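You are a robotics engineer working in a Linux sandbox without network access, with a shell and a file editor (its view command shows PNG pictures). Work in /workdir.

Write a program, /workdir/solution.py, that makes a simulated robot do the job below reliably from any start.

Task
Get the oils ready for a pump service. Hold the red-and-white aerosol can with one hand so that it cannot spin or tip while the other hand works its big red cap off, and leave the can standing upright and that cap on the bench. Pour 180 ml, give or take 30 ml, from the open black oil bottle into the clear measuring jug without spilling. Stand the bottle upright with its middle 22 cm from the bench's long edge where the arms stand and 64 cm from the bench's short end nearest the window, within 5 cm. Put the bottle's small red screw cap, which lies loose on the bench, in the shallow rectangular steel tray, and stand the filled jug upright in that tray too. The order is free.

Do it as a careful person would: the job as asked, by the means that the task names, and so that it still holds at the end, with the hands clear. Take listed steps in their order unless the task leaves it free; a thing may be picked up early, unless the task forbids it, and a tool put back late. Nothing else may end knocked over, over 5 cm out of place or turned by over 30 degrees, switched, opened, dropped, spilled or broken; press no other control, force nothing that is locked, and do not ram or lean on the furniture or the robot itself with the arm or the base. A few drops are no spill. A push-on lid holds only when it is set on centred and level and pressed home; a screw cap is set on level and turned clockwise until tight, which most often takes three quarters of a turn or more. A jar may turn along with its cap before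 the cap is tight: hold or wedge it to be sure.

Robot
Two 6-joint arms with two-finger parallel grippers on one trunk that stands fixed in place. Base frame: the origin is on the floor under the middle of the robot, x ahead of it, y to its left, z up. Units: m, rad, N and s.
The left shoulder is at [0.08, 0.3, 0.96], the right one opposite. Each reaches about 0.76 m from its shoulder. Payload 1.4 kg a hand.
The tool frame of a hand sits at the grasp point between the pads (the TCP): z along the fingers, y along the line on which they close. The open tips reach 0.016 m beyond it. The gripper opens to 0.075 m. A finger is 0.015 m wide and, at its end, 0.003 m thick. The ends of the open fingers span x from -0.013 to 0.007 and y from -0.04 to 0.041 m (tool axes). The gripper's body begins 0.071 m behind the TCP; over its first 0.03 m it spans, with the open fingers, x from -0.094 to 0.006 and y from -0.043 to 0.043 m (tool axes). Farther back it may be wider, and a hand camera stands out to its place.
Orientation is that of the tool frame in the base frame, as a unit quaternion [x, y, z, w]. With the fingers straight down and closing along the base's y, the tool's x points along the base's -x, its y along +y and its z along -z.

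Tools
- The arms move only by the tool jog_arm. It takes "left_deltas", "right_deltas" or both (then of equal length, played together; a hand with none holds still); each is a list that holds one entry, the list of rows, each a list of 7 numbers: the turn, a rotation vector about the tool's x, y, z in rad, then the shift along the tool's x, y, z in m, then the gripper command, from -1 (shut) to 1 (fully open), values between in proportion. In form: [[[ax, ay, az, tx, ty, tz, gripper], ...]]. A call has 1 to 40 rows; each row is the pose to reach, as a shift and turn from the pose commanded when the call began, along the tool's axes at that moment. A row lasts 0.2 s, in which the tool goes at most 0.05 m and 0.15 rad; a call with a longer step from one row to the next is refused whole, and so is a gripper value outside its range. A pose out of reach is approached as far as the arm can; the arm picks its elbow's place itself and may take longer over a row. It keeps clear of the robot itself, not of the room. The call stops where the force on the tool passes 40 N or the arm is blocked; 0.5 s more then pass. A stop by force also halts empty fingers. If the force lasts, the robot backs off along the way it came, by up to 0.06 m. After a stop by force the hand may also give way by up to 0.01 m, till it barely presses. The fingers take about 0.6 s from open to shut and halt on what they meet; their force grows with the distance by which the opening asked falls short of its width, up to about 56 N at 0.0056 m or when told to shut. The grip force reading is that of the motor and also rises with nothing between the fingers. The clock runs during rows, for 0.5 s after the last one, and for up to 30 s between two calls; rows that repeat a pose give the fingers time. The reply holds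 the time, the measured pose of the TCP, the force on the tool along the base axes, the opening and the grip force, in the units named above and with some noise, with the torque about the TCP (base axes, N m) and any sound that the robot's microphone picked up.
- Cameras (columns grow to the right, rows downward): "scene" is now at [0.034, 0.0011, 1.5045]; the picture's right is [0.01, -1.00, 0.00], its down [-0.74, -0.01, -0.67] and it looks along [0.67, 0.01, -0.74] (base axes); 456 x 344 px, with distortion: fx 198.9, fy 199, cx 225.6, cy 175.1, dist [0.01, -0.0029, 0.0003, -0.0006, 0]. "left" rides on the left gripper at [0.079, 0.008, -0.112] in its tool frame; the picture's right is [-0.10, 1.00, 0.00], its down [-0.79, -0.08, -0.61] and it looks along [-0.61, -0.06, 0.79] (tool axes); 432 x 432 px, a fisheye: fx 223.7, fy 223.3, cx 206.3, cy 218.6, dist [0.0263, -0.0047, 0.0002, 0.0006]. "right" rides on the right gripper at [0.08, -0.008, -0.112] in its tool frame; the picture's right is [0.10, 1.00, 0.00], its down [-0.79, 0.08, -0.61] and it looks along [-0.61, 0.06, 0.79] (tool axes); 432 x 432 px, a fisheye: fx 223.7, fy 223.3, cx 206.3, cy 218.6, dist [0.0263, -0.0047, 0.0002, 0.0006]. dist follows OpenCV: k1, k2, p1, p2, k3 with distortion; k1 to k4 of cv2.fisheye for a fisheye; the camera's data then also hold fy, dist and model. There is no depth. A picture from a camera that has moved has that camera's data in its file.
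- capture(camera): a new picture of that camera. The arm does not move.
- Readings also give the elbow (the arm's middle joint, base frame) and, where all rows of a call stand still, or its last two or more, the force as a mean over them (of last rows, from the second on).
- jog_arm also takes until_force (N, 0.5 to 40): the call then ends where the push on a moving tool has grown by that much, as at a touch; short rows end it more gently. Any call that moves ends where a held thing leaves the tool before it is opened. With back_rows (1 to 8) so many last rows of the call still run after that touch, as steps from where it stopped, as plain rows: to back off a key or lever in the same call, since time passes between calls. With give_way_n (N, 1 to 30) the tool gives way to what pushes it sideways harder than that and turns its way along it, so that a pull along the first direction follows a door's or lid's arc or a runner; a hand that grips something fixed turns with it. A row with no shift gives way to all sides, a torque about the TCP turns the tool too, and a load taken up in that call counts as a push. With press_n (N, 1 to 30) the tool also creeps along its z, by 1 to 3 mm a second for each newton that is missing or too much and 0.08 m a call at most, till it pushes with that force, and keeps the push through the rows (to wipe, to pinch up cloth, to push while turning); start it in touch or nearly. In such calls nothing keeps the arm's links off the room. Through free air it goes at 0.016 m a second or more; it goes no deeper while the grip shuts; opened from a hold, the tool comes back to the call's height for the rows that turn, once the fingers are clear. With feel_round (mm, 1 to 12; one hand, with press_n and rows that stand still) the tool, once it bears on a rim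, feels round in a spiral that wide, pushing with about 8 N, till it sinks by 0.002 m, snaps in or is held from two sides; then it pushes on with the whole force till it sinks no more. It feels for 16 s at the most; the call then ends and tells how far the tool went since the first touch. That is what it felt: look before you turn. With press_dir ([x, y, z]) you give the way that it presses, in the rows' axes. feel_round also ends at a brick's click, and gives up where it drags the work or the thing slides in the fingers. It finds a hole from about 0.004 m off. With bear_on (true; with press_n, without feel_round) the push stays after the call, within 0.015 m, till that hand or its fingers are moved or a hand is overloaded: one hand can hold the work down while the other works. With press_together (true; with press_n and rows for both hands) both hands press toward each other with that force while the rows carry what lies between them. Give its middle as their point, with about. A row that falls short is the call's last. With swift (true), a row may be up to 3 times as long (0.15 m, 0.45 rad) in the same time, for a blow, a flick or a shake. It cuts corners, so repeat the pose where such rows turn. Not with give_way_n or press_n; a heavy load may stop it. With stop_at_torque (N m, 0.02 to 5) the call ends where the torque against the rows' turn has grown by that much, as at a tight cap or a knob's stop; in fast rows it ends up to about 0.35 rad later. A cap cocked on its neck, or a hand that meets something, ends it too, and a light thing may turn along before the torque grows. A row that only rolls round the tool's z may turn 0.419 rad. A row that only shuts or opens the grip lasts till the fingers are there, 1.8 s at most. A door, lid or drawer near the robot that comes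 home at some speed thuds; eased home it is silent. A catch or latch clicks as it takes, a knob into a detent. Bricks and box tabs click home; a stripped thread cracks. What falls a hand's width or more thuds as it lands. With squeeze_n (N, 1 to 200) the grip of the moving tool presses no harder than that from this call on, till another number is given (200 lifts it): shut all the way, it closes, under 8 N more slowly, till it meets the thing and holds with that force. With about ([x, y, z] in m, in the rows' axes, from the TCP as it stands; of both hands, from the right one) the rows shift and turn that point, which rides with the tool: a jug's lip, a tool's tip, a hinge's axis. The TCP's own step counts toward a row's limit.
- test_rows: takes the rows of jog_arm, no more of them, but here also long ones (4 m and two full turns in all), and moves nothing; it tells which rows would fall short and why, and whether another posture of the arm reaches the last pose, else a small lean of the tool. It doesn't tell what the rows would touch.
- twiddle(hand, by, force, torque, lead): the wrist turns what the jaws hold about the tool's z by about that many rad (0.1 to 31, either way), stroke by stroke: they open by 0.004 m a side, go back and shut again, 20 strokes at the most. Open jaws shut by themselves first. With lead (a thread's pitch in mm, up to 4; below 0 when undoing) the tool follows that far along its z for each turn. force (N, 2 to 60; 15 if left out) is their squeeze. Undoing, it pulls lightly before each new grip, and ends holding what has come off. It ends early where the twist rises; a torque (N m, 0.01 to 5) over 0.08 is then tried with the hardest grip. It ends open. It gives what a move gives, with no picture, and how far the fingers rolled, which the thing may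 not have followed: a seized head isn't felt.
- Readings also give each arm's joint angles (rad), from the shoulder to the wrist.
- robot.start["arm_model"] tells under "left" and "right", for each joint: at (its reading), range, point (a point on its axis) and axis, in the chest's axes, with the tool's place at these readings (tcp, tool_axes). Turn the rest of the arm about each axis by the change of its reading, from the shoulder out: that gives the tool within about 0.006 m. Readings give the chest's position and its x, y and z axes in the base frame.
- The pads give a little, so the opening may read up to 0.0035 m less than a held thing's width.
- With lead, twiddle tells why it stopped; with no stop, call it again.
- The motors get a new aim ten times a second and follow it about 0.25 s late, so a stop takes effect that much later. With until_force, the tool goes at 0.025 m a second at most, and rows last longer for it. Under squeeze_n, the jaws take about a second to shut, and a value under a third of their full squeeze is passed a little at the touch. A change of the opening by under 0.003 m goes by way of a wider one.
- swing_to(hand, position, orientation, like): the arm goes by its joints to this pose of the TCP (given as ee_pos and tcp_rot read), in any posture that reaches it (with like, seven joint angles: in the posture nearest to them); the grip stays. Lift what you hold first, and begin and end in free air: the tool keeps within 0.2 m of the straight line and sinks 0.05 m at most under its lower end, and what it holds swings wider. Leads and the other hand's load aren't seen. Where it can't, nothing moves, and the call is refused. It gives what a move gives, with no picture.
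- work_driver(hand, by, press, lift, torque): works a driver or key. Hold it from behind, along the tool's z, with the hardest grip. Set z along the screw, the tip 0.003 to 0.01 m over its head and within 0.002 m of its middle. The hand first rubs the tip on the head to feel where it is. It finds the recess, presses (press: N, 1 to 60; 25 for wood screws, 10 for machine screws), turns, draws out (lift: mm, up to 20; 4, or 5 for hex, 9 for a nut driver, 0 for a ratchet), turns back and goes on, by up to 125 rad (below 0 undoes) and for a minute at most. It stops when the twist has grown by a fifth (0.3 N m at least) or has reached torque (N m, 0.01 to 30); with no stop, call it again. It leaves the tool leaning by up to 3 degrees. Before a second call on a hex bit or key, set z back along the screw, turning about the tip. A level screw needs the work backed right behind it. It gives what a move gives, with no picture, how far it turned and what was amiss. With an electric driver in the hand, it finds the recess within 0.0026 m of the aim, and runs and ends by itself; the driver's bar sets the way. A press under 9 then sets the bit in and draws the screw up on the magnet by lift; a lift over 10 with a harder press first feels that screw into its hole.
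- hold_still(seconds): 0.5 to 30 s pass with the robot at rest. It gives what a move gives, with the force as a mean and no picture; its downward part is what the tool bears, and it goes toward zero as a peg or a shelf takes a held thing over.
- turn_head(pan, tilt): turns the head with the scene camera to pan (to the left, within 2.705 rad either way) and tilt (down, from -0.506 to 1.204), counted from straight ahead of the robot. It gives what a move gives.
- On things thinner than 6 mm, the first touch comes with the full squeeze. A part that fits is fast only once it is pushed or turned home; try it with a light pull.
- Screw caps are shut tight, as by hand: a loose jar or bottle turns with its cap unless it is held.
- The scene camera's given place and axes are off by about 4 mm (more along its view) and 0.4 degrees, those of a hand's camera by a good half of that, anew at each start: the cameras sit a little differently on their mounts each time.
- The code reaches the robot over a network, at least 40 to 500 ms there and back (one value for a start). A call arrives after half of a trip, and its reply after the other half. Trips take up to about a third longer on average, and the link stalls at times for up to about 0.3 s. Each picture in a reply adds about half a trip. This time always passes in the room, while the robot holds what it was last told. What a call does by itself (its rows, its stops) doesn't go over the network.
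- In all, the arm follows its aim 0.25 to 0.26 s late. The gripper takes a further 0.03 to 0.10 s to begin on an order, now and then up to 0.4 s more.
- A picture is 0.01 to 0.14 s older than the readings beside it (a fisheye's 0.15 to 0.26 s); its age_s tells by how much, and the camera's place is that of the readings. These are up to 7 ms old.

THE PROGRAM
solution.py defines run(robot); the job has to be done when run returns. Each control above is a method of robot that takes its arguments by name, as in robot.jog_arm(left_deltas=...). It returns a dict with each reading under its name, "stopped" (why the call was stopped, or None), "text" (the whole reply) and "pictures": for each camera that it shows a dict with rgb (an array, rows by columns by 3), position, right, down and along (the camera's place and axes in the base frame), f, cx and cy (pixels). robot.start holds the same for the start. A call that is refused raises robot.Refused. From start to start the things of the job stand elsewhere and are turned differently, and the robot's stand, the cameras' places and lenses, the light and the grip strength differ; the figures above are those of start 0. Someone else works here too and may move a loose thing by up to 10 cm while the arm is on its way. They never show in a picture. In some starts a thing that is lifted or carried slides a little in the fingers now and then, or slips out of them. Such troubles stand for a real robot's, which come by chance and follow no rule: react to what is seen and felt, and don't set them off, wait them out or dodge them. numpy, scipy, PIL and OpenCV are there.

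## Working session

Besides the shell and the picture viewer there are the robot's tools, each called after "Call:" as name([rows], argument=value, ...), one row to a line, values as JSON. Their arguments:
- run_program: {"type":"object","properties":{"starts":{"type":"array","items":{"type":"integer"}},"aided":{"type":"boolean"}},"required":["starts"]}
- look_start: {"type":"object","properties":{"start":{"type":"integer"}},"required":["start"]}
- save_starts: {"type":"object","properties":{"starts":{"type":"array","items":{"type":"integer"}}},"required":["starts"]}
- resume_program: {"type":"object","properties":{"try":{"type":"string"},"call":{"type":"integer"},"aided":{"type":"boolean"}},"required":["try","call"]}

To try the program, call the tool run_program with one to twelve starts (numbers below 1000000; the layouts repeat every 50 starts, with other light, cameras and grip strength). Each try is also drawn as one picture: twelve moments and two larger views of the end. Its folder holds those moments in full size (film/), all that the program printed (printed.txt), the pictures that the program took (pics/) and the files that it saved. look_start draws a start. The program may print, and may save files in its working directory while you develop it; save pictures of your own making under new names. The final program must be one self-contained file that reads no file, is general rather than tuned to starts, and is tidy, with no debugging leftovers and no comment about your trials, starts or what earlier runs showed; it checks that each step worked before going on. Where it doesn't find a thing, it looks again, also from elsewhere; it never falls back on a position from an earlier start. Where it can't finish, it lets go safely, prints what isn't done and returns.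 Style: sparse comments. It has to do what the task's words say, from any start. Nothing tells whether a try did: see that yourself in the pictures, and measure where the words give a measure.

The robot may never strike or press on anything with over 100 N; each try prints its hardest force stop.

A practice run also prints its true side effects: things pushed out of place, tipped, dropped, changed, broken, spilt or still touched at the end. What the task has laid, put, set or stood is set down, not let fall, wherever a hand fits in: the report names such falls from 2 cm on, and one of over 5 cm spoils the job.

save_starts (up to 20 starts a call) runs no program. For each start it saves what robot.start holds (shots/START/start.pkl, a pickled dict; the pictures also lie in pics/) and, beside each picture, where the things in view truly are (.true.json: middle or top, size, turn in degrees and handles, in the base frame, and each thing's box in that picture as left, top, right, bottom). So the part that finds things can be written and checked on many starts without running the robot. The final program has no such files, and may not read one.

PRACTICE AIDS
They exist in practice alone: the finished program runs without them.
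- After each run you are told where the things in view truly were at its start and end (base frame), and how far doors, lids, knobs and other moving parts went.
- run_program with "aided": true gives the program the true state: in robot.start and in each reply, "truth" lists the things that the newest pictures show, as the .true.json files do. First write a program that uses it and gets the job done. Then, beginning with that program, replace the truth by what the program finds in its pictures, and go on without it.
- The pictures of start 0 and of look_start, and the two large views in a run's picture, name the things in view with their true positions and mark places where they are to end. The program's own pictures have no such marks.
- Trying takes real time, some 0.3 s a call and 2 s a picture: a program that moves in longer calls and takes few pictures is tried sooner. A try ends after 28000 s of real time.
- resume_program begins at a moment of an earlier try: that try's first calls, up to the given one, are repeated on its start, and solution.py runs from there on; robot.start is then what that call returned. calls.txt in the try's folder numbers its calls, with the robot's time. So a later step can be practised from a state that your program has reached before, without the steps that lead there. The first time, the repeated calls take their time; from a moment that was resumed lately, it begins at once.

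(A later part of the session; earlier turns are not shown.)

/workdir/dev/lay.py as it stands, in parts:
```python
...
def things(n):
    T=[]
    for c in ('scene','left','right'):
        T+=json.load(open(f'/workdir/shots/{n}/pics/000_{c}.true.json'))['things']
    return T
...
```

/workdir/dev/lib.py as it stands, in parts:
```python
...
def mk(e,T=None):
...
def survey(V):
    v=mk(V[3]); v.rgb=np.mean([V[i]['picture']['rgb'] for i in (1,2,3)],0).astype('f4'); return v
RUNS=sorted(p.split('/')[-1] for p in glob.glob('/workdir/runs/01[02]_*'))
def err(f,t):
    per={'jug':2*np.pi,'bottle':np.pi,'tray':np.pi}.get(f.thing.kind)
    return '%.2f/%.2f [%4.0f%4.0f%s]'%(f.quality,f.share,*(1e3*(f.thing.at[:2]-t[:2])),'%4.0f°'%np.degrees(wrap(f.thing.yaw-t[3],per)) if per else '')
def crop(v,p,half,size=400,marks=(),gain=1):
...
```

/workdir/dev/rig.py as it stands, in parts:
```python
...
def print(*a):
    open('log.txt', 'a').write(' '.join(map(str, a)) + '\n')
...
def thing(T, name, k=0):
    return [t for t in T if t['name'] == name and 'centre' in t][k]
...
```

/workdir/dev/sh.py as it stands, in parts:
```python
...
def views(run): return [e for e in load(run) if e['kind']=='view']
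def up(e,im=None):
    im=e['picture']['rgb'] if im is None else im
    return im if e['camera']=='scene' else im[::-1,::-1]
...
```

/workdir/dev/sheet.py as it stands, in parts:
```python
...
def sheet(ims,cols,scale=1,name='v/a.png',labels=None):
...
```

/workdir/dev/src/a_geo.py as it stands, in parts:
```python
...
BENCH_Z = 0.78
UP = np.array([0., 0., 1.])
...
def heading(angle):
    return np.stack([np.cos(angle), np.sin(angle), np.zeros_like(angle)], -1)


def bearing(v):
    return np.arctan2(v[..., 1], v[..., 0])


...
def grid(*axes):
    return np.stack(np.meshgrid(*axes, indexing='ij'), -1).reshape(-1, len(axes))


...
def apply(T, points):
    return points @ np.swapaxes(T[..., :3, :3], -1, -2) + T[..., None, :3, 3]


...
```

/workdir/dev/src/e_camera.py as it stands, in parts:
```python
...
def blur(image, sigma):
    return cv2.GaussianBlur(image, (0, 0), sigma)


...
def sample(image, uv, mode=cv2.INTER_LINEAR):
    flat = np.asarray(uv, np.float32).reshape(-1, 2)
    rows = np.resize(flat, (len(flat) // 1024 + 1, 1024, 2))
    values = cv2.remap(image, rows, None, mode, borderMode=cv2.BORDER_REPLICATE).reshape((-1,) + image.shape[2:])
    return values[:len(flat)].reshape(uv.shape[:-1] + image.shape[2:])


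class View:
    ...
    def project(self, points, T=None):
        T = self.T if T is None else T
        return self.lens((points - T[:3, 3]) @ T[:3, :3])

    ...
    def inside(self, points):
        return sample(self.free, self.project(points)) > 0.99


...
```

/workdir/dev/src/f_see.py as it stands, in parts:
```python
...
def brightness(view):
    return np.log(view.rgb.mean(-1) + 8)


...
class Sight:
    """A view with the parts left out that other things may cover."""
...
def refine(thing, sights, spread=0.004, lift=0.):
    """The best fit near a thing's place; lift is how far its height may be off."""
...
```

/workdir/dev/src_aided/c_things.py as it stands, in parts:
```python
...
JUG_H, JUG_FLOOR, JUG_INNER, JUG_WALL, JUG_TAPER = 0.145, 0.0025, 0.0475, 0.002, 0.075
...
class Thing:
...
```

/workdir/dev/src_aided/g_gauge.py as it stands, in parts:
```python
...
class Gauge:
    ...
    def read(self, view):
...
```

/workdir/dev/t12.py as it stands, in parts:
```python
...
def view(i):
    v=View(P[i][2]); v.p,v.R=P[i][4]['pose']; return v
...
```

```bash
cd /workdir/dev/src; cat k_stub.py z_debug.py; cat ../lib.py ../fake.py ../sh.py; ls /workdir/runs
```

```text
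    # truth stubs
    def snap(self, arm, tag=''):
        camera = 'scene' if arm is None else arm.side
        reply = self.robot.capture(camera=camera)
        view = View(reply['pictures'][camera])
        view.T = self.calibration.scene_camera(view.read) if arm is None else self.calibration.hand_camera(camera, arm.q, view.read)
        if arm is None:
            view.free[:2] = view.free[-2:] = view.free[:, :2] = view.free[:, -2:] = 0
        else:
            g = view.rgb.max(-1); m = (view.pixels - view.c) / view.f
            ok = (g > 45) & ~((m[..., 1] > -0.2) & (np.abs(m[..., 0]) < 0.75) & (g < 80)) & ~((m[..., 1] > 0.4) & (np.abs(m[..., 0]) < 0.7))
            view.free = cv2.erode(ok.astype('f4'), np.ones((7, 7)))
        note_view(self, camera, tag, reply, view)
        return view

    def truth(self):
        big = False
        for name, t in TRUTH.items():
            if name in ('edge', 'end') or any(a.held is self.things.get(name, 0) for a in self.arms.values()): continue
            if name == 'big cap' and name not in self.things: continue
            yaw = t[3] if name in ('bottle', 'jug', 'tray') else 0.
            at = np.r_[t[:2], BENCH_Z + (t[2] > .7935) * .002 * (name == 'small cap')]
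            if name not in self.things: self.things[name] = Thing(name, at, yaw)
            old = self.things[name]
            big |= apart(old.at, at) > 0.015
            old.at, old.yaw = at, yaw
        return big

    def register(self, arm, view):
        scene = self.scene
        scene.T = self.calibration.scene_camera(scene.read)
        uv = scene.project(PLANE)
        bench = sample(log_grey(scene.rgb), uv, cv2.INTER_CUBIC)
        known = (PLANE[..., 0] > self.edge + 0.005) & (PLANE[..., 1] > self.end + 0.01) & (PLANE[..., 0] < self.edge + 0.9) & scene.inside(PLANE)
        start = view.T if self.calibration.count(arm.side) > 1 else align_roughly(view, bench, known)
        found = align(view, start, bench, known, scene.eye)
        if found is None:
            note('register failed')
            return
        note('register', arm.side, offset(view.T, found[0]) * [1, 1, 1, .0573, .0573, .0573])
        before = self.calibration.offsets(arm.side).copy()
        self.calibration.add(arm.side, arm.q, view.read, found[0], found[1], found[2] @ np.kron(np.eye(2), scene.T[:3, :3]))
        arm.aim = fk(arm.side, ik(arm.side, arm.aim) + self.calibration.offsets(arm.side) - before)
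        view.T = self.calibration.hand_camera(arm.side, arm.q, view.read)
        LOG[-1]['T'] = view.T

    def review(self, arm):
        view = self.snap(arm, 'review')
        if arm.held is None: self.register(arm, view)
        self.snap(None, 'review')
        return self.truth()

    def confirm(self, arm, name):
        self.snap(arm, 'confirm ' + name)
        return not self.truth()

    def spot_cap(self, arm, can):
        self.snap(arm, 'spot cap')
        t = TRUTH['big cap']
        note('cap seen', t[:3] - apply(can, 0.153 * UP[None])[0])
        return moved(can, t[:3] - apply(can, 0.153 * UP[None])[0])

    def untidy(self, spots):
        return 0

    def prepare(self):
        for arm in self.arms.values():
            self.rise(arm)
        self.now = self.robot.turn_head(pan=-0.5, tilt=0.95)
        self.snap(None, 'right end')
        self.now = self.robot.turn_head(pan=0, tilt=1.0)
        for _ in range(3): self.scene = self.snap(None, 'survey')
        self.scene.rgb = np.mean([e['picture']['rgb'] for e in LOG[-3:]], 0).astype('f4')
        self.edge, self.end = TRUTH['edge'], TRUTH['end']
        self.goal = np.array([self.edge + 0.22, self.end + 0.64, BENCH_Z])
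        self.truth()
        self.clutter = [Thing('clutter', np.array([self.edge, 0, BENCH_Z]))]
        for arm, sign in zip(self.arms.values(), (1, -1)):
            for y, azimuth in ((0.3, 0), (0.06, -1.3), (0.08, -0.3)):
                self.overlook(arm, np.array([self.edge + 0.17, sign * y, BENCH_Z + 0.06]), sign * azimuth, 0.85, 0.33)
                self.register(arm, self.snap(arm, 'calibrate'))
            self.park(arm)
        at = np.array([thing.at for thing in self.things.values()])
        self.clutter = [Thing('clutter', np.array([at[:, 0].max() + 0.17, 0, BENCH_Z])), Thing('clutter', np.array([0, at[:, 1].max() + 0.2, BENCH_Z]), np.pi / 2)]

    def work(self):
        self.prepare()
        if SURVEY_ONLY:
            for side, name, az, el in (('left', 'tray', 0, .9), ('left', 'jug', -.2, .9), ('left', 'jug', -1.3, .8), ('left', 'small cap', -.8, .7), ('right', 'bottle', .2, .7), ('right', 'can', .3, .7)):
                arm, thing = self.arms[side], self.things[name]
                self.park(self.other(arm))
                self.overlook(arm, thing.at + 0.5 * BLOCKS[thing.kind][:, 6].max() * UP, az, el)
                self.register(arm, self.snap(arm, name))
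                self.truth()
            return
        for step in (self.uncap, self.fill_jug, self.stow_cap, self.stow_jug):
            note('==', step.__name__)
            step(0.008)
            self.snap(None, 'after'); self.truth()


SURVEY_ONLY = True
CAMERA_ON_HAND = np.array([0.08, 0., -0.112])


def run(robot):
    Job(robot).work()


import pickle, traceback, time
LOG, TRUTH, JOB = [], {}, []


def show(a):
    if isinstance(a, (tuple, list)): return '(' + ' '.join(map(show, a)) + ')'
    if isinstance(a, np.ndarray): return '[' + ' '.join('%.1f' % (1000 * v) for v in a.ravel()) + ']'
    return '%.4g' % a if isinstance(a, float) else str(a)


def note(*a):
    open('log.txt', 'a').write(' '.join(map(show, a)) + '\n')


def note_move(arm, part):
    now, s = arm.job.now, arm.side
    e = offset(arm.pose, arm.aim) * [1, 1, 1, .0573, .0573, .0573]
    who = [f.name for f in traceback.extract_stack()[-6:-2]]
    LOG.append(dict(kind='move', side=s, commands=ik(s, part), q=ik(s, arm.read), load=arm.load, held=arm.held and arm.held.kind, hold=arm.hold, clock=now['clock'], who=who, opening=arm.opening, force=now[s + '_force'], torque=now[s + '_wrist_torque']))
    note('  ', s[0], who[-2] + '.' + who[-1], now['clock'], arm.pose[:3, 3], 'e', e, 'F', now[s + '_force'], 'w', arm.width, now['stopped'] or '', now.get('heard') or '')
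    if now['stopped']: note(now['text'][:600])


def note_view(job, camera, tag, reply, view):
    seen = {}
    for t in reply.get('truth', []):
        if t['name'].startswith('front'): TRUTH['edge'], TRUTH['end'] = t['top'][0] - .125, t['top'][1] - .73
        if 'centre' not in t or 'size' not in t: continue
        k = {'motor oil bottle': 'bottle', 'measuring jug': 'jug', 'penetrating oil can': 'can', 'steel parts tray': 'tray'}.get(t['name'])
        if t['name'] == 'lid': k = 'big cap' if t['size'][0] > .05 else 'small cap'
        if k is None: continue
        yaw = np.radians(t['yaw'])
        seen[k] = TRUTH[k] = np.r_[np.array(t['centre']) - (k == 'jug') * .012 * heading(yaw), yaw, t.get('tilt', 0)]
    LOG.append(dict(kind='view', camera=camera, tag=tag, picture=reply['pictures'][camera], T=view.T, truth=dict(TRUTH), seen=seen, clock=job.now['clock'], now={k: v for k, v in job.now.items() if k not in ('pictures', 'text', 'truth')},
                    x=job.calibration.x.copy(), things={k: (t.kind, t.at.copy(), t.yaw) for k, t in job.things.items()},
                    arms={s: dict(q=ik(s, a.pose), held=a.held and a.held.kind, hold=a.hold, width=a.width) for s, a in job.arms.items()}))
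    held = [(a.held.kind, seen[k][:3] - apply(a.pose @ a.hold, {'can': .081, 'big cap': .023, 'small cap': .011, 'bottle': .111, 'jug': .072}[k] * UP[None])[0], 'tilt', seen[k][4]) for a in job.arms.values() for k in seen if a.held is not None and a.held is job.things.get(k)]
    note('view', sum(e['kind'] == 'view' for e in LOG) - 1, camera, tag, *held)


plain_run = run


def run(robot):
    try:
        plain_run(robot)
    except Exception:
        note(traceback.format_exc())
    note('cpu', time.process_time())
    pickle.dump(LOG, open('log.pkl', 'wb'))
import sys,glob,time; sys.path.insert(0,'/workdir/dev')
from sh import *
for f in sorted(glob.glob('/workdir/dev/src/[a-i]_*.py')): exec(compile(open(f).read(),f,'exec'))
np.set_printoptions(precision=1,suppress=True,linewidth=200)
def note(*a): pass
def mk(e,T=None):
    v=View(e['picture']); v.T=e['T'] if T is None else T; solids=[]; v.covers=[]
    for s,a in e['arms'].items():
        if s==e['camera']:
            tool=pose(e['now'][s+'_ee_pos'],Rotation.from_quat(e['now'][s+'_tcp_rot']).as_matrix())
            solids+=[apply(v.T@np.linalg.inv(v.read)@tool,part) for part in hand_solids(a['width'])]
        else: v.covers+=arm_solids(s,a['q'],a['width'])
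    v.free=v.without(solids)
    return v
def rq(now,side):
    raw,m=now[side+'_joint angles'],-1 if side=='left' else 1
    return np.array([m*raw[0],raw[1],raw[3],raw[4],m*(raw[5]-np.pi/2),m*raw[6]])

def sight(v,at,others=()):
    d=np.linalg.norm(at+.05*UP-v.eye)
    return Sight(v,[c for c in v.covers+[apply(t.frame,skin(t.kind)) for t in others] if np.linalg.norm(c.mean(0)-v.eye)<d])
def survey(V):
    v=mk(V[3]); v.rgb=np.mean([V[i]['picture']['rgb'] for i in (1,2,3)],0).astype('f4'); return v
RUNS=sorted(p.split('/')[-1] for p in glob.glob('/workdir/runs/01[02]_*'))
def err(f,t):
    per={'jug':2*np.pi,'bottle':np.pi,'tray':np.pi}.get(f.thing.kind)
    return '%.2f/%.2f [%4.0f%4.0f%s]'%(f.quality,f.share,*(1e3*(f.thing.at[:2]-t[:2])),'%4.0f°'%np.degrees(wrap(f.thing.yaw-t[3],per)) if per else '')
def crop(v,p,half,size=400,marks=(),gain=1):
    z=(p-v.eye)/np.linalg.norm(p-v.eye); x=np.cross(z,UP); x/=np.linalg.norm(x); y=np.cross(z,x)
    g=np.linspace(-half,half,size); im=np.clip(gain*sample(v.rgb,v.project(p+g[None,:,None]*x+g[:,None,None]*y),cv2.INTER_CUBIC),0,255).astype('u1')
    for cues,T,col in marks:
        e=np.linalg.inv(T)@np.r_[v.eye,1]
        for c in cues:
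            k=np.ones(len(c.points),bool) if c.faces is None else np.not_equal(*((f*(e[:3]-c.points)).sum(1)>0 for f in c.faces))
            r=apply(T,c.points[k])-v.eye; r=r/(r@z)[:,None]*np.linalg.norm(p-v.eye)
            for a,b in zip(r@x,r@y): cv2.circle(im,(int(round((a+half)/2/half*(size-1))),int(round((b+half)/2/half*(size-1)))),1,col,-1)
    return im
import sys,os,pickle,time; sys.path.insert(0,'/workdir/dev')
from lay import things
D='/tmp/fake'+(sys.argv[2] if len(sys.argv)>2 else ''); os.makedirs(D,exist_ok=True); os.chdir(D)
exec(open('/workdir/solution.py').read())
class Fake:
    def __init__(s,n):
        s.start=pickle.load(open(f'/workdir/shots/{n}/start.pkl','rb')); s.now=dict(s.start); s.T=things(n); s.first=True
        s.cmd={k:pose(s.now[k+'_ee_pos'],Rotation.from_quat(s.now[k+'_tcp_rot']).as_matrix()) for k in SIDES}
    def jog_arm(s,**kw):
        for k in SIDES:
            if k+'_deltas' in kw:
                rows=np.array(kw[k+'_deltas'][0]); T=s.cmd[k]=s.cmd[k]@pose(rows[-1,3:6],rot(rows[-1,:3])); q=ik(k,T); m=-1 if k=='left' else 1
                s.now=dict(s.now,clock=s.now['clock']+.2*len(rows)+.5,stopped=None)
                s.now[k+'_ee_pos']=T[:3,3]; s.now[k+'_tcp_rot']=Rotation.from_matrix(T[:3,:3]).as_quat(); s.now[k+'_joint angles']=[m*q[0],q[1],0,q[2],q[3],m*q[4]+np.pi/2,m*q[5]]
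                s.now[k+'_grip_width']=max((rows[-1,6]+1)/2*.075,W[0])
        return s.now
    def turn_head(s,**k): return s.now
    def capture(s,camera):
        r=dict(pictures=s.start['pictures'],truth=s.T if s.first else []); s.first=False; return r
W=[0]
for k in WEIGHT: WEIGHT[k]=0
ML_WEIGHT=0
Job.register=lambda *a:None
t0=Job.truth; Job.truth=lambda s:False if s.things else t0(s)
def spot(s,a,can): W[0]=.065; return can
Job.spot_cap=spot
c0=Job.close
def close(s,a,n,g,k): W[0]=g.width; c0(s,a,n,g,k); W[0]=0
Job.close=close
class Gauge:
    def __init__(s,*a): s.v=0
    def read(s,v): s.v=min(s.v+20,180); return s.v
for n in eval(sys.argv[1]):
    open('log.txt','w'); TRUTH.clear(); LOG.clear(); t=time.time(); r=Fake(n)
    try: plain_run(r); e=''
    except Trouble as x: e='TROUBLE '+str(x)+' '+'/'.join(f.name for f in traceback.extract_tb(x.__traceback__)[3:])
    L=[l.split() for l in open('log.txt')]
    print(n,'%.0fs'%(time.time()-t),'%.0f'%r.now['clock'],' '.join(f"{l[0][0]}{l[1][:3]}:{[1000*float(x) for x in l[1:4] if x.replace('.','').replace('-','').isdigit()][0]:.0f}" for l in L if l[0] in('grip','place','meet') or l[:2]==['pour','plan']),e,flush=True)
import sys,pickle,cv2,numpy as np
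sys.path.insert(0,'/workdir/dev')
from sheet import sheet
def load(run): return pickle.load(open(f'/workdir/runs/{run}/log.pkl','rb'))
def views(run): return [e for e in load(run) if e['kind']=='view']
def up(e,im=None):
    im=e['picture']['rgb'] if im is None else im
    return im if e['camera']=='scene' else im[::-1,::-1]
if __name__=='__main__':
    V=views(sys.argv[1]); idx=eval(sys.argv[4]) if len(sys.argv)>4 else range(len(V))
    sheet([up(V[i]) for i in idx],int(sys.argv[2]),float(sys.argv[3]),labels=[f"{i%len(V)} {V[i]['tag']}" for i in idx])
003_start31
004_start0
005_start0
005_start19
005_start2
005_start33
006_start0
007_start0
008_start0
009_start0
010_start0
010_start1
012_start52
012_start53
012_start54
012_start55
012_start56
012_start57
012_start58
012_start59
012_start60
012_start61
012_start62
012_start63
```

```bash
cd /workdir; cat > dev/t34.py <<'EOF'
exec(open('/workdir/dev/lib.py').read())
def steps(view, lines_, across, gap=0.005):
    g=blur(brightness(view),0.5)
    a,b=(sample(g,view.project(lines_+s*gap*across)) for s in (1,-1))
    ok=view.inside(lines_+gap*across)&view.inside(lines_-gap*across)
    return np.array([np.median(d[k]) if k.sum()>5 else 0 for d,k in zip(a-b,ok)])
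for r in RUNS:
    V=views(r); v=survey(V); t=V[3]['truth']; v.T=V[-1]['T']*0+v.T
    xs=np.arange(.22,.52,.001); P=grid(xs,np.arange(-.6,.3,.01),[BENCH_Z]).reshape(len(xs),-1,3)
    s=steps(v,P,np.array([1,0,0]),.004)
    pk=[i for i in range(1,len(s)-1) if abs(s[i])>=abs(s[i-1]) and abs(s[i])>abs(s[i+1]) and abs(s[i])>.05]
    ys=np.arange(-1.0,-.65,.001); out=[]
    for vv in (v,mk(V[0])):
        P=grid(ys,t['edge']+np.arange(.02,.5,.01),[BENCH_Z]).reshape(len(ys),-1,3)[...,[1,0,2]]
        e=steps(vv,P,np.array([0,1,0]),.006)
        pe=[i for i in range(1,len(e)-1) if abs(e[i])>=abs(e[i-1]) and abs(e[i])>abs(e[i+1]) and abs(e[i])>.05]
        out.append(' '.join('%.0f:%.2f'%(1e3*(ys[i]-t['end']),e[i]) for i in pe))
    print(r,'edge',' '.join('%.0f:%.2f'%(1e3*(xs[i]-t['edge']),s[i]) for i in pk),'| end',out[0],'|',out[1])
EOF
python dev/t34.py
```

```text
010_start0 edge -65:-0.08 -62:-0.08 -55:-0.05 -20:-0.12 -2:0.69 | end -142:-0.07 -130:-0.17 6:0.28 | -153:-0.16 4:0.24
010_start1 edge -40:-0.08 -37:-0.09 -31:-0.07 -28:-0.07 -16:-0.06 -2:0.67 | end -217:-0.19 -164:-0.18 -8:0.28 | -186:-0.17 -7:0.24
012_start52 edge -39:-0.06 -37:-0.06 -35:-0.06 -16:-0.23 0:0.79 | end -177:-0.07 -163:-0.22 -151:0.06 -3:0.29 | -187:-0.17 -172:0.06 -5:0.23
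012_start53 edge -49:-0.07 -47:-0.07 -25:-0.11 -10:0.61 | end -177:-0.18 -125:-0.16 4:0.28 | -143:-0.14 8:0.21
012_start54 edge -68:-0.09 -21:-0.10 -1:0.81 | end -121:-0.07 -107:-0.20 -93:0.06 4:0.33 6:0.33 | -129:-0.16 5:0.26
012_start55 edge -37:-0.09 -35:-0.09 -24:-0.05 -22:-0.05 1:0.72 | end -151:-0.15 -149:-0.15 -12:0.26 | -170:-0.13 -12:0.21
012_start56 edge -64:-0.06 -59:-0.06 -51:-0.05 -14:-0.08 -9:-0.07 5:0.64 | end -165:-0.05 -145:-0.16 -10:0.26 | -166:-0.15 -10:0.22
012_start57 edge -42:-0.06 -36:-0.05 -18:-0.18 -2:0.60 | end -124:-0.15 -21:0.29 | -13:0.21
012_start58 edge -37:-0.07 -25:-0.05 -21:-0.05 3:0.69 | end -121:-0.15 -9:0.27 | -10:0.20
012_start59 edge -42:-0.06 -40:-0.07 -15:-0.10 -1:0.66 | end -224:0.45 -206:-0.18 -156:-0.16 0:0.25 | -228:-0.13 -181:-0.13 -2:0.19
012_start60 edge -46:-0.06 -43:-0.06 -20:-0.17 -2:0.75 | end -144:-0.22 -128:0.06 -11:0.29 | -158:-0.15 -4:0.25
012_start61 edge -71:-0.08 -68:-0.08 -62:-0.07 -58:-0.06 -22:-0.15 -2:0.67 | end -110:-0.07 -96:-0.17 11:0.32 | -117:-0.16 9:0.26
012_start62 edge -18:-0.36 -4:0.77 | end -104:-0.17 -101:-0.17 -1:0.28 | -125:-0.15 -1:0.21
012_start63 edge -37:-0.06 -23:-0.05 -21:-0.06 -15:-0.06 -2:0.57 2:0.52 | end -217:-0.16 -166:-0.13 -7:0.22 | -189:-0.12 -11:0.16 -9:0.16
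```

```bash
cd /workdir; cat > dev/t35.py <<'EOF'
exec(open('/workdir/dev/lib.py').read())
from lay import things
import collections
rng=collections.defaultdict(list)
for n in range(40):
    T=things(n); e=[t for t in T if t['name'].startswith('front')][0]; edge,end=e['top'][0]-.125,e['top'][1]-.73
    for t in T:
        c=t.get('centre',t.get('top'))
        k=t['name']+('' if t['name']!='lid' else ' %.2f'%t['size'][0])
        rng[k].append([c[0]-edge,c[1]-end,c[0],c[1],*(t.get('size',[0,0,0]) + [0])[:3]])
for k,v in rng.items():
    v=np.array(v,float); print('%-32s'%k[:32],len(v),'dx',(100*v[:,0].min()).round(),(100*v[:,0].max()).round(),'dy',(100*v[:,1].min()).round(),(100*v[:,1].max()).round(),'x',(100*v[:,2].min()).round(),(100*v[:,2].max()).round(),'y',(100*v[:,3].min()).round(),(100*v[:,3].max()).round(),'size',100*v[:,4:].mean(0))
ims=[]
for r in RUNS[2:8]:
    V=views(r); ims.append(survey(V).rgb[40:300].astype('u1'))
sheet(ims,3,1.2)
EOF
python dev/t35.py
```

```text
penetrating oil can              120 dx 3.0 25.0 dy 43.0 69.0 x 33.0 59.0 y -42.0 -12.0 size [ 6.6  6.6 16.2]
motor oil bottle                 120 dx 5.0 32.0 dy 58.0 79.0 x 39.0 67.0 y -29.0 0.0 size [11.7  5.8 22.3]
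measuring jug                    120 dx 7.0 26.0 dy 87.0 96.0 x 40.0 66.0 y 2.0 17.0 size [17.3 12.  14.5]
front strip of the bench         120 dx 12.0 12.0 dy 73.0 73.0 x 42.0 56.0 y -14.0 -4.0 size [100.  22.   0.]
lid 0.04                         120 dx 11.0 11.0 dy 79.0 79.0 x 40.0 55.0 y -8.0 2.0 size [4.  4.  2.2]
steel parts tray                 240 dx 8.0 25.0 dy 100.0 120.0 x 40.0 61.0 y 21.0 43.0 size [18.4 13.   1.1]
lid 0.07                         120 dx 3.0 25.0 dy 43.0 69.0 x 33.0 59.0 y -42.0 -12.0 size [6.6 6.6 4.6]
short T-spanner                  114 dx 35.0 35.0 dy 128.0 128.0 x 64.0 79.0 y 41.0 51.0 size [15.3 12.4  1.7]
clutch rotor                     120 dx 23.0 24.0 dy 144.0 144.0 x 52.0 68.0 y 57.0 68.0 size [0. 0. 0.]
24 mm spanner                    117 dx 29.0 29.0 dy 40.0 40.0 x 58.0 73.0 y -47.0 -37.0 size [29.4  5.5  1.4]
stripped engine                  90 dx 26.0 26.0 dy 147.0 147.0 x 55.0 65.0 y 60.0 70.0 size [21.4 21.9 12.8]
primer bulb                      69 dx 20.0 20.0 dy 151.0 151.0 x 50.0 60.0 y 64.0 69.0 size [0. 0. 0.]
loose clutch                     75 dx 46.0 46.0 dy 109.0 109.0 x 75.0 80.0 y 22.0 32.0 size [5.1 4.8 1.1]
choke lever                      27 dx 25.0 25.0 dy 154.0 154.0 x 54.0 64.0 y 67.0 72.0 size [0. 0. 0.]
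clutch drum                      9 dx 50.0 50.0 dy 123.0 123.0 x 79.0 79.0 y 36.0 41.0 size [0. 0. 0.]
green screwdriver                9 dx 56.0 56.0 dy 46.0 46.0 x 90.0 90.0 y -36.0 -31.0 size [13.   1.4  1.3]
long T-spanner                   15 dx 51.0 51.0 dy 76.0 76.0 x 80.0 85.0 y -11.0 -1.0 size [25.5 18.4  1.7]
4.5 mm T-handle hex key          12 dx 48.0 48.0 dy 74.0 74.0 x 82.0 82.0 y -13.0 -3.0 size [9.4 6.4 1.4]
small screwdriver                12 dx 40.0 40.0 dy 82.0 82.0 x 74.0 74.0 y -5.0 5.0 size [12.8  1.2  1.1]
10 mm spanner                    3 dx 54.0 54.0 dy 110.0 110.0 x 83.0 83.0 y 28.0 28.0 size [14.8  2.3  0.6]
```

View /workdir/v/a.png

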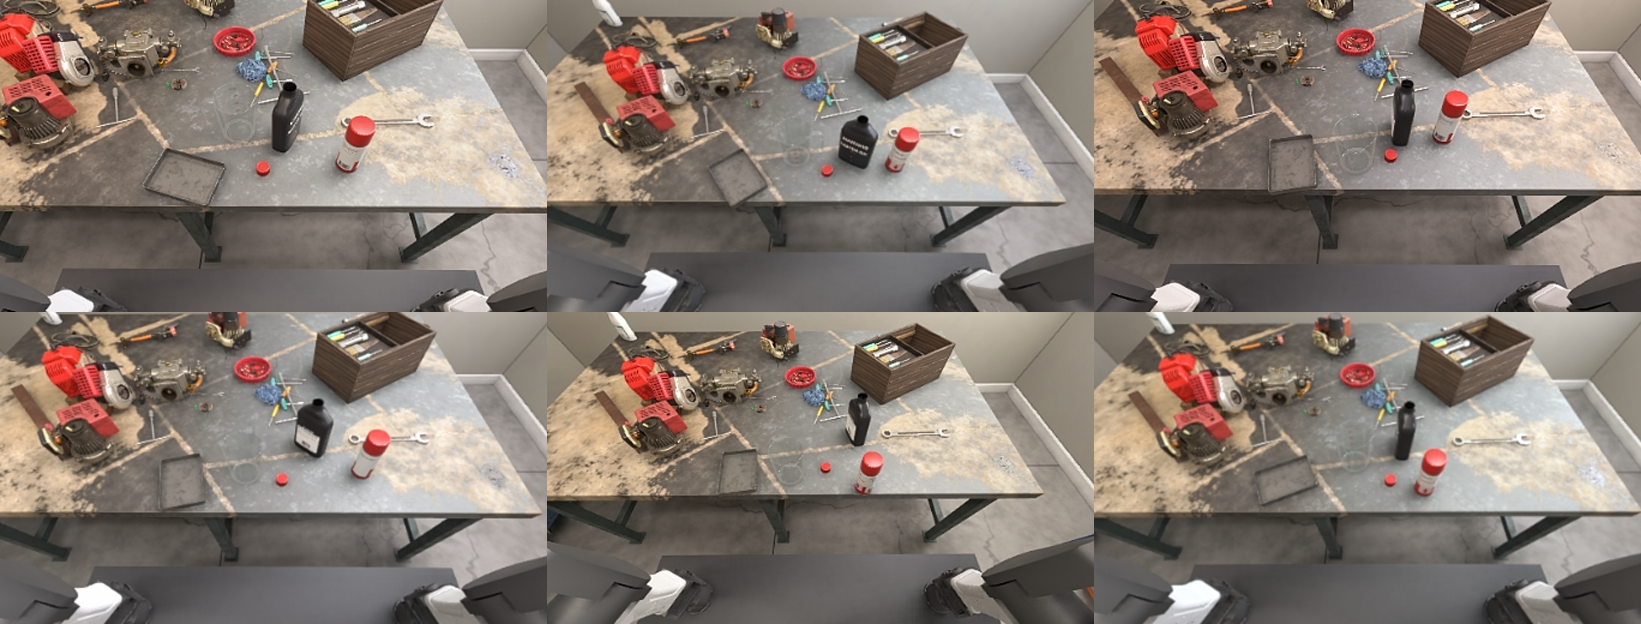

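```bash
cd /workdir; grep -E "^(pour|gauge|poured)" runs/010_start0/log.txt | paste -sd' ' | cut -c1-1500; echo; grep -E "^(pour |poured)" runs/010_start1/log.txt | paste -sd' ' | cut -c1-1000; cat > dev/t36.py <<'EOF'
exec(open('/workdir/dev/lib.py').read())
ims=[]
for r in ('010_start0','010_start1'):
    V=views(r); P=[i for i,e in enumerate(V) if e['tag'] in('empty','pour','full')]
    print(r,P, [(i,e['tag']) for i,e in enumerate(V) if i not in P][10:])
    for i in [P[0],P[-8],P[-6],P[-4],P[-2],P[-1]]:
        e=V[i]; v=mk(e); ims.append(crop(v,e['things']['jug'][1]+.07*UP,.11,270))
sheet(ims,6,1)
EOF
python dev/t36.py | cut -c1-900
```

```text
pour plan 0.09943 (0.2618 1) [509.3 196.7 903.1] -0.9163 pour 283.4 78 0 0 pour 284.5 80 0 0 pour 285.5 82 0 0 pour 286.6 84 0 0 pour 287.7 86 0 0 pour 288.8 88 0 0 pour 289.8 90 0 0 pour 290.9 92 0 0 gauge -0.006 -0.004 pour 291.9 94 0 0 gauge -0.005 0.004 pour 293 96 50.17 45.61 gauge -0.005 0.0095 pour 293.9 96 90.36 44.66 gauge -0.005 0.012 pour 294.7 96 108.9 23.12 gauge -0.0045 0.0145 pour 295.6 96 127.5 20.71 gauge -0.0045 0.0165 pour 296.4 96 142.5 18.77 gauge -0.0045 0.019 pour 297.3 96 161.4 21 gauge -0.003 0.019 poured 161.4

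pour plan 0.1029 (1.44 -1) [411.0 315.7 903.1] -1.309 pour 354.1 78 0 0 pour 355.5 80 0 0 pour 356.9 82 0 0 pour 358.4 84 0 0 pour 359.8 86 0 0 pour 361.2 88 0 0 pour 362.7 90 0 0 pour 364.1 92 0 0 pour 365.6 94 42.93 28.62 pour 366.8 94 42.93 0 pour 368 95 42.93 0 pour 369.3 96 68.35 19.55 pour 370.5 96 68.35 0 pour 371.7 97 68.35 0 pour 373 98 68.35 0 pour 374.3 99 68.35 0 pour 375.8 100 68.35 0 pour 376.9 101 68.35 0 pour 378.2 102 68.35 0 pour 379.4 103 68.35 0 pour 380.7 104 68.35 0 pour 381.9 105 68.35 0 pour 383.1 106 68.35 0 pour 384.4 107 68.35 0 pour 385.6 108 68.35 0 pour 386.8 109 68.35 0 pour 388 110 68.35 0 pour 389.2 111 68.35 0 pour 390.5 112 68.35 0 poured 0
010_start0 [38, 39, 40, 41, 42, 43, 44, 45, 46, 47, 48, 49, 50, 51, 52, 53, 54] [(10, 'calibrate'), (11, 'calibrate'), (12, 'review'), (13, 'review'), (14, 'confirm can'), (15, 'confirm can'), (16, 'lifted'), (17, 'spot cap'), (18, 'spot cap'), (19, 'at cap'), (20, 'pulled'), (21, 'review'), (22, 'review'), (23, 'down'), (24, 'released'), (25, 'review'), (26, 'review'), (27, 'down'), (28, 'released'), (29, 'after'), (30, 'review'), (31, 'review'), (32, 'confirm bottle'), (33, 'confirm bottle'), (34, 'lifted'), (35, 'review'), (36, 'review'), (37, 'confirm jug'), (55, 'review'), (56, 'review'), (57, 'down'), (58, 'released'), (59, 'after'), (60, 'review'), (61, 'review'), (62, 'confirm small cap'), (63, 'confirm small cap'), (64, 'lifted'), (65, 'review'), (66, 'review'), (67, 'down'), (68, 'released'), (69, 'after'), (70, 'review'), (71, 'review'), (72, 'confirm jug'), (73, 'confirm jug'
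010_start1 [47, 48, 49, 50, 51, 52, 53, 54, 55, 56, 57, 58, 59, 60, 61, 62, 63, 64, 65, 66, 67, 68, 69, 70, 71, 72, 73, 74, 75, 76, 77] [(10, 'calibrate'), (11, 'calibrate'), (12, 'review'), (13, 'review'), (14, 'confirm can'), (15, 'confirm can'), (16, 'lifted'), (17, 'spot cap'), (18, 'spot cap'), (19, 'at cap'), (20, 'pulled'), (21, 'review'), (22, 'review'), (23, 'down'), (24, 'released'), (25, 'review'), (26, 'review'), (27, 'down'), (28, 'released'), (29, 'after'), (30, 'review'), (31, 'review'), (32, 'confirm bottle'), (33, 'confirm bottle'), (34, 'lifted'), (35, 'review'), (36, 'review'), (37, 'down'), (38, 'released'), (39, 'review'), (40, 'review'), (41, 'confirm bottle'), (42, 'confirm bottle'), (43, 'lifted'), (44, 'review'), (45, 'review'), (46, 'confirm jug'), (78, 'review'), (79, 'review'), (80, 'down'), (81, 'released'), (82, 'after'), (83, 'review'), (84, 'review'), (85,
```

View /workdir/v/a.png

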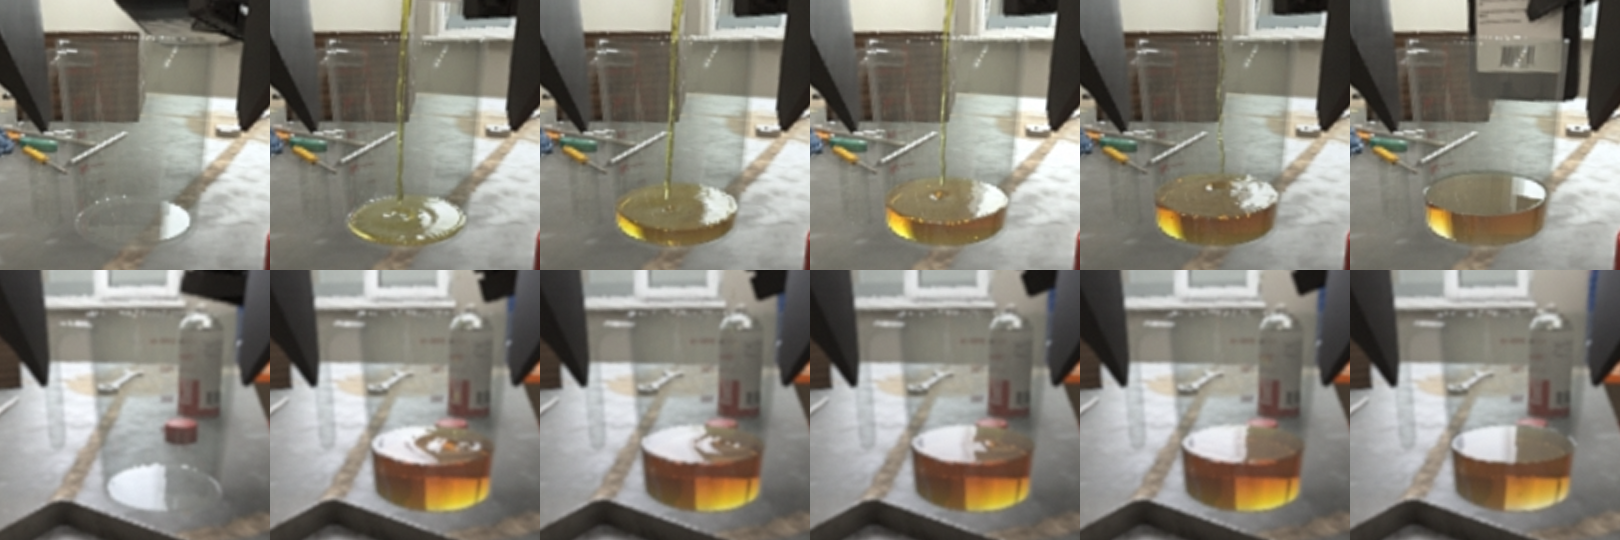

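```bash
cd /workdir; cat > dev/t37.py <<'EOF'
exec(open('/workdir/dev/lib.py').read())
ims=[]
for r,idx in (('010_start0',[48,49,51,53,54]),('010_start1',[55,57,60,64,77])):
    V=views(r); P=[i for i,e in enumerate(V) if e['tag'] in('empty','pour','full')]
    e0=mk(V[P[0]]); at=V[P[0]]['things']['jug'][1]
    f=refine(Thing('jug',at,V[P[0]]['things']['jug'][2]),[Sight(e0)],.006); print(err(f,V[P[0]]['truth']['jug'])); at=f.thing.at
    rows=[[],[],[]]
    for i in idx:
        v=mk(V[i]); facing=bearing(v.eye-at); h=np.arange(.06,-.012,-.0005); u=heading(facing+np.linspace(-1.4,1.4,280))
        P3=at+JUG_FLOOR*UP+(JUG_INNER+JUG_TAPER*h[:,None,None])*u+h[:,None,None]*UP
        a,b=(sample(x.rgb,v.project(P3),cv2.INTER_CUBIC).clip(0,255) for x in (v,e0))
        L=np.log(a+8); L0=np.log(b+8)
        rows[0].append(a.astype('u1'))
        for k,c in ((1,(L[...,0]-L[...,2])/1.6),(2,(L[...,0]-L[...,1])/.8)): rows[k].append(np.repeat((255*c).clip(0,255).astype('u1')[...,None],3,2))
    ims+=sum(rows,[])
sheet(ims,5,1)
EOF
python dev/t37.py | cut -c1-900
```

```text
0.34/0.95 [  -6  10  -0°]
0.34/0.92 [ -26   2  -1°]
```

View /workdir/v/a.png

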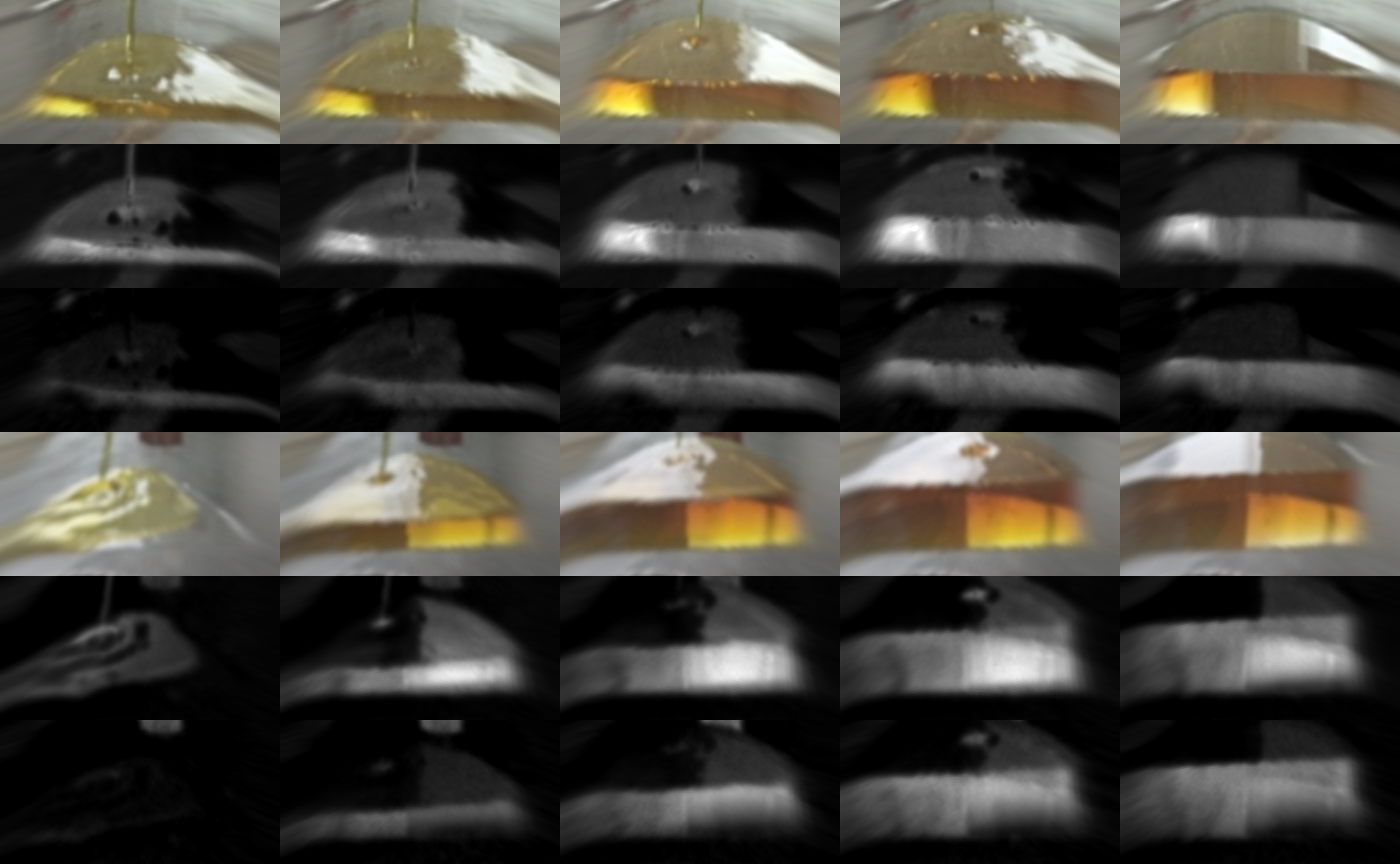

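```bash
cd /workdir; cat dev/t20.py; python dev/t20.py 010_start1 2>&1 | cut -c1-150 | head -70
```

```text
exec(open('/workdir/dev/lib.py').read())
M,kn=pickle.load(open('dev/truemap.pkl','rb'))
def truepose(e,start=None):
    tr=e['truth']; sh=np.array([.34-tr['edge'],-.82-tr['end'],0]); v=mk(e); v.T=moved(v.T if start is None else start,sh)
    f=align(v,v.T,M,kn,np.array([.034,0,1.5])+sh)
    if f is None and e['camera']!='scene': f=align(v,align_roughly(v,M,kn),M,kn,np.array([.034,0,1.5])+sh)
    return None if f is None else (moved(f[0],-sh),f[1])
if __name__=='__main__':
  for run in sys.argv[1:]:
    L=load(run); out=[]; n=-1; hist={s:[] for s in SIDES}
    for e in L:
        if e['kind']=='move': hist[e['side']]+=list(e['commands']); continue
        n+=1
        if e['tag']=='pour': continue
        s=e['camera']; f=truepose(e); v=mk(e)
        if f is None: print(n,s,e['tag'],'fail'); continue
        sd=np.sqrt(np.diag(np.linalg.inv(f[1]+np.eye(6))))*[1e3,1e3,1e3,57.3,57.3,57.3]
        print(n,s[0],f"{e['tag'][:10]:10s}",'read',offset(v.read,f[0])*[1e3,1e3,1e3,57.3,57.3,57.3],'cal',offset(v.T,f[0])*[1e3,1e3,1e3,57.3,57.3,57.3],'sd',sd)
        out.append(dict(n=n,side=s,tag=e['tag'],q=None if s=='scene' else rq(e['now'],s),read=v.read,T=f[0],info=f[1],hist=np.array(hist.get(s,[])),held=None if s=='scene' else e['arms'][s]['held']))
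    pickle.dump(out,open(f'runs/{run}/true.pkl','wb'))
0 s right end  read [ 6.8  1.  -4.8  0.2 -0.1 -0.1] cal [ 6.8  1.  -4.8  0.2 -0.1 -0.1] sd [1.7 3.1 2.5 0.1 0.1 0.1]
1 s survey     read [ 5.4  3.8 -4.5  0.1 -0.  -0.1] cal [ 5.4  3.8 -4.5  0.1 -0.  -0.1] sd [1.6 2.6 2.4 0.1 0.1 0.1]
2 s survey     read [ 5.4  3.8 -4.5  0.1 -0.  -0.1] cal [ 5.4  3.8 -4.5  0.1 -0.  -0.1] sd [1.6 2.6 2.4 0.1 0.1 0.1]
3 s survey     read [ 5.4  3.8 -4.5  0.1 -0.  -0.1] cal [ 5.4  3.8 -4.5  0.1 -0.  -0.1] sd [1.6 2.6 2.4 0.1 0.1 0.1]
4 l calibrate  read [ 1.5 -1.1  3.  -3.2  3.6  3.9] cal [6.4 4.6 1.6 0.2 0.1 0.1] sd [2.  3.4 3.2 0.3 0.3 0.2]
5 l calibrate  read [ -1.7   7.6 -10.   -2.3   4.7   2.2] cal [7.6 4.4 1.8 0.4 0.  0.1] sd [1.7 3.  3.  0.3 0.3 0.2]
6 l calibrate  read [ 5.7  0.4 -0.3 -3.4  3.6  1.8] cal [ 9.4  3.7 -0.2  0.4 -0.2 -0. ] sd [1.5 2.9 2.7 0.2 0.2 0.2]
7 l calibrate  read [-3.1  4.8 -5.  -2.3  5.4  1.9] cal [ 8.1  3.6  2.5  0.5 -0.   0.4] sd [1.7 2.9 3.2 0.3 0.3 0.2]
8 r calibrate  read [ 1.5 -1.2  3.3  0.8  2.2  0.7] cal [ 8.4  4.6 -2.4  0.3 -0.4 -0. ] sd [1.6 2.  2.  0.1 0.2 0.1]
9 r calibrate  read [ 4.  -4.1 -1.7 -1.   2.6  1.2] cal [ 8.5  2.4 -0.8  0.1 -0.2  0.2] sd [2.  2.5 2.3 0.2 0.2 0.2]
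10 r calibrate  read [-1.3  0.2 -1.8 -0.2  2.9  1.4] cal [ 8.4  3.1  0.9  0.1 -0.4  0.3] sd [1.7 2.4 2.6 0.2 0.2 0.2]
11 r calibrate  read [ 0.3 -5.6 -2.2 -1.   2.4  0.6] cal [ 6.9  2.8  0.2 -0.  -0.3 -0.4] sd [2.5 3.  2.2 0.2 0.3 0.2]
12 r review     read [ 1.1 -7.4 -2.  -2.5  2.4  0.9] cal [13.1  3.4 -2.  -0.2 -0.6  0.2] sd [1.5 2.5 1.9 0.2 0.3 0.2]
13 s review     read [ 5.   3.9 -4.4  0.1 -0.  -0.1] cal [ 5.4  3.5 -1.5  0.1 -0.7  0.2] sd [1.8 3.  3.3 0.1 0.2 0.1]
14 right confirm can fail
15 right confirm can fail
16 right lifted fail
17 left spot cap fail
18 left spot cap fail
19 left at cap fail
20 left pulled fail
21 right review fail
22 s review     read [ 5.2  3.8 -4.6  0.1 -0.  -0.1] cal [ 5.6  3.4 -1.6  0.1 -0.7  0.2] sd [1.7 3.  2.8 0.1 0.2 0.1]
23 right down fail
24 right released fail
25 left review fail
26 s review     read [ 5.2  3.9 -5.3  0.1 -0.1 -0.1] cal [ 5.6  3.5 -2.4  0.1 -0.7  0.2] sd [1.6 2.6 2.7 0.1 0.1 0.1]
27 left down fail
28 left released fail
29 s after      read [ 5.3  3.9 -5.1  0.1 -0.  -0.1] cal [ 5.7  3.5 -2.1  0.1 -0.7  0.2] sd [1.6 2.6 2.5 0.1 0.1 0.1]
30 right review fail
31 s review     read [ 5.2  4.2 -4.2  0.1 -0.  -0.1] cal [ 5.6  3.7 -1.2  0.1 -0.7  0.2] sd [2.  3.4 3.3 0.2 0.2 0.1]
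32 right confirm bottle fail
33 right confirm bottle fail
34 right lifted fail
35 right review fail
36 s review     read [ 5.3  4.1 -3.8  0.1  0.  -0.1] cal [ 5.7  3.6 -0.9  0.1 -0.7  0.2] sd [1.8 2.9 3.5 0.1 0.2 0.1]
37 right down fail
38 right released fail
39 right review fail
40 s review     read [ 5.1  4.5 -4.   0.1 -0.  -0.1] cal [ 5.5  4.  -1.   0.1 -0.7  0.2] sd [1.9 3.3 3.3 0.2 0.2 0.1]
41 right confirm bottle fail
42 right confirm bottle fail
43 right lifted fail
44 left review fail
45 s review     read [ 5.3  4.1 -3.7  0.1  0.  -0.1] cal [ 5.7  3.6 -0.7  0.1 -0.7  0.2] sd [1.7 2.8 3.3 0.1 0.2 0.1]
46 left confirm jug fail
47 left empty fail
77 left full fail
78 right review fail
79 s review     read [ 5.1  4.1 -4.3  0.1 -0.  -0.1] cal [ 5.5  3.7 -1.3  0.1 -0.7  0.2] sd [1.8 3.  3.3 0.1 0.2 0.1]
80 right down fail
81 right released fail
82 s after      read [ 5.4  3.9 -5.1  0.1 -0.  -0.1] cal [ 5.8  3.4 -2.1  0.1 -0.7  0.2] sd [1.7 2.7 2.6 0.1 0.1 0.1]
83 left review fail
84 s review     read [ 5.5  3.9 -5.2  0.1 -0.  -0.1] cal [ 5.9  3.4 -2.2  0.1 -0.7  0.2] sd [2.2 3.3 3.  0.1 0.2 0.1]
85 left confirm small cap fail
86 left confirm small cap fail
87 left lifted fail
```

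```bash
cd /workdir; cat > dev/ov.py <<'EOF'
exec(open('/workdir/dev/lib.py').read())
def overlay(e,which='both',v=None):
    v=v or mk(e); im=cv2.resize(np.clip(v.rgb*(0.6+0.4*v.free[...,None]),0,255).astype('u1'),None,fx=2,fy=2,interpolation=cv2.INTER_CUBIC)
    sets=[]
    if which!='truth': sets+=[(k,Thing(kind,at,yaw).frame,(0,255,255)) for k,(kind,at,yaw) in e['things'].items() if not any(a['held']==kind for a in e['arms'].values())]
    if which!='things': sets+=[(k,Thing(k,np.r_[t[:2],t[2]-{'can':.081,'big cap':.023,'small cap':.011,'bottle':.111,'jug':.0725,'tray':.011}[k]],t[3]).frame,(0,255,0)) for k,t in e['truth'].items() if k in CUES and k!='can']
    for k,T,col in sets:
        eye=np.linalg.inv(T)@np.r_[v.eye,1]
        for c in CUES[e['things'][k][0] if k in e['things'] and e['things'][k][0] in CUES else k]:
            m=np.ones(len(c.points),bool) if c.faces is None else np.not_equal(*((f*(eye[:3]-c.points)).sum(1)>0 for f in c.faces))
            P=apply(T,c.points[m]); P=P[(P-v.eye)@v.T[:3,2]>0]
            for u in v.project(P): cv2.circle(im,tuple(int(round(2*x+.5)) for x in u),1,col,-1)
    return up(e,im)
if __name__=='__main__':
    V=views(sys.argv[1]); idx=eval(sys.argv[4]); which=sys.argv[5] if len(sys.argv)>5 else 'both'
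    sheet([overlay(V[i],which) for i in idx],int(sys.argv[2]),float(sys.argv[3])/2,labels=[f"{i%len(V)} {V[i]['tag']}" for i in idx])
EOF
python dev/ov.py 010_start1 4 .95 "[14,30,32,41,44,46,83,85]" truth; python - <<'EOF'
exec(open('/workdir/dev/lib.py').read())
V=views('010_start1')
for i in [4,5,6,7,44,46,83,85]: print(i,np.degrees(V[i]['arms']['left']['q']))
print(np.degrees(V[46]['x'][:6]),np.degrees(V[46]['x'][12:18]))
EOF
```

```text
4 [ 0.2  9.9 69.6 84.6  0.  -0.1]
5 [-18.9   6.5  73.1  62.9  -1.   44.2]
6 [ -6.7   3.5  76.1  63.4 -10.8 -59.5]
7 [-15.2  19.7  56.   61.6  12.8  13.5]
44 [13.4 14.7 91.9 71.4 42.  87.3]
46 [ 19.   20.9 103.1  61.   49.8  96.3]
83 [-46.9  19.6  98.   39.5 -21.9 -42.7]
85 [-40.8  31.9  90.4  34.  -19.  -36.9]
[ 0.9  0.2  1.5  2.5  2.7 -3.2] [-0.5 -0.3  1.3  2.5 -0.9 -1.1]
```

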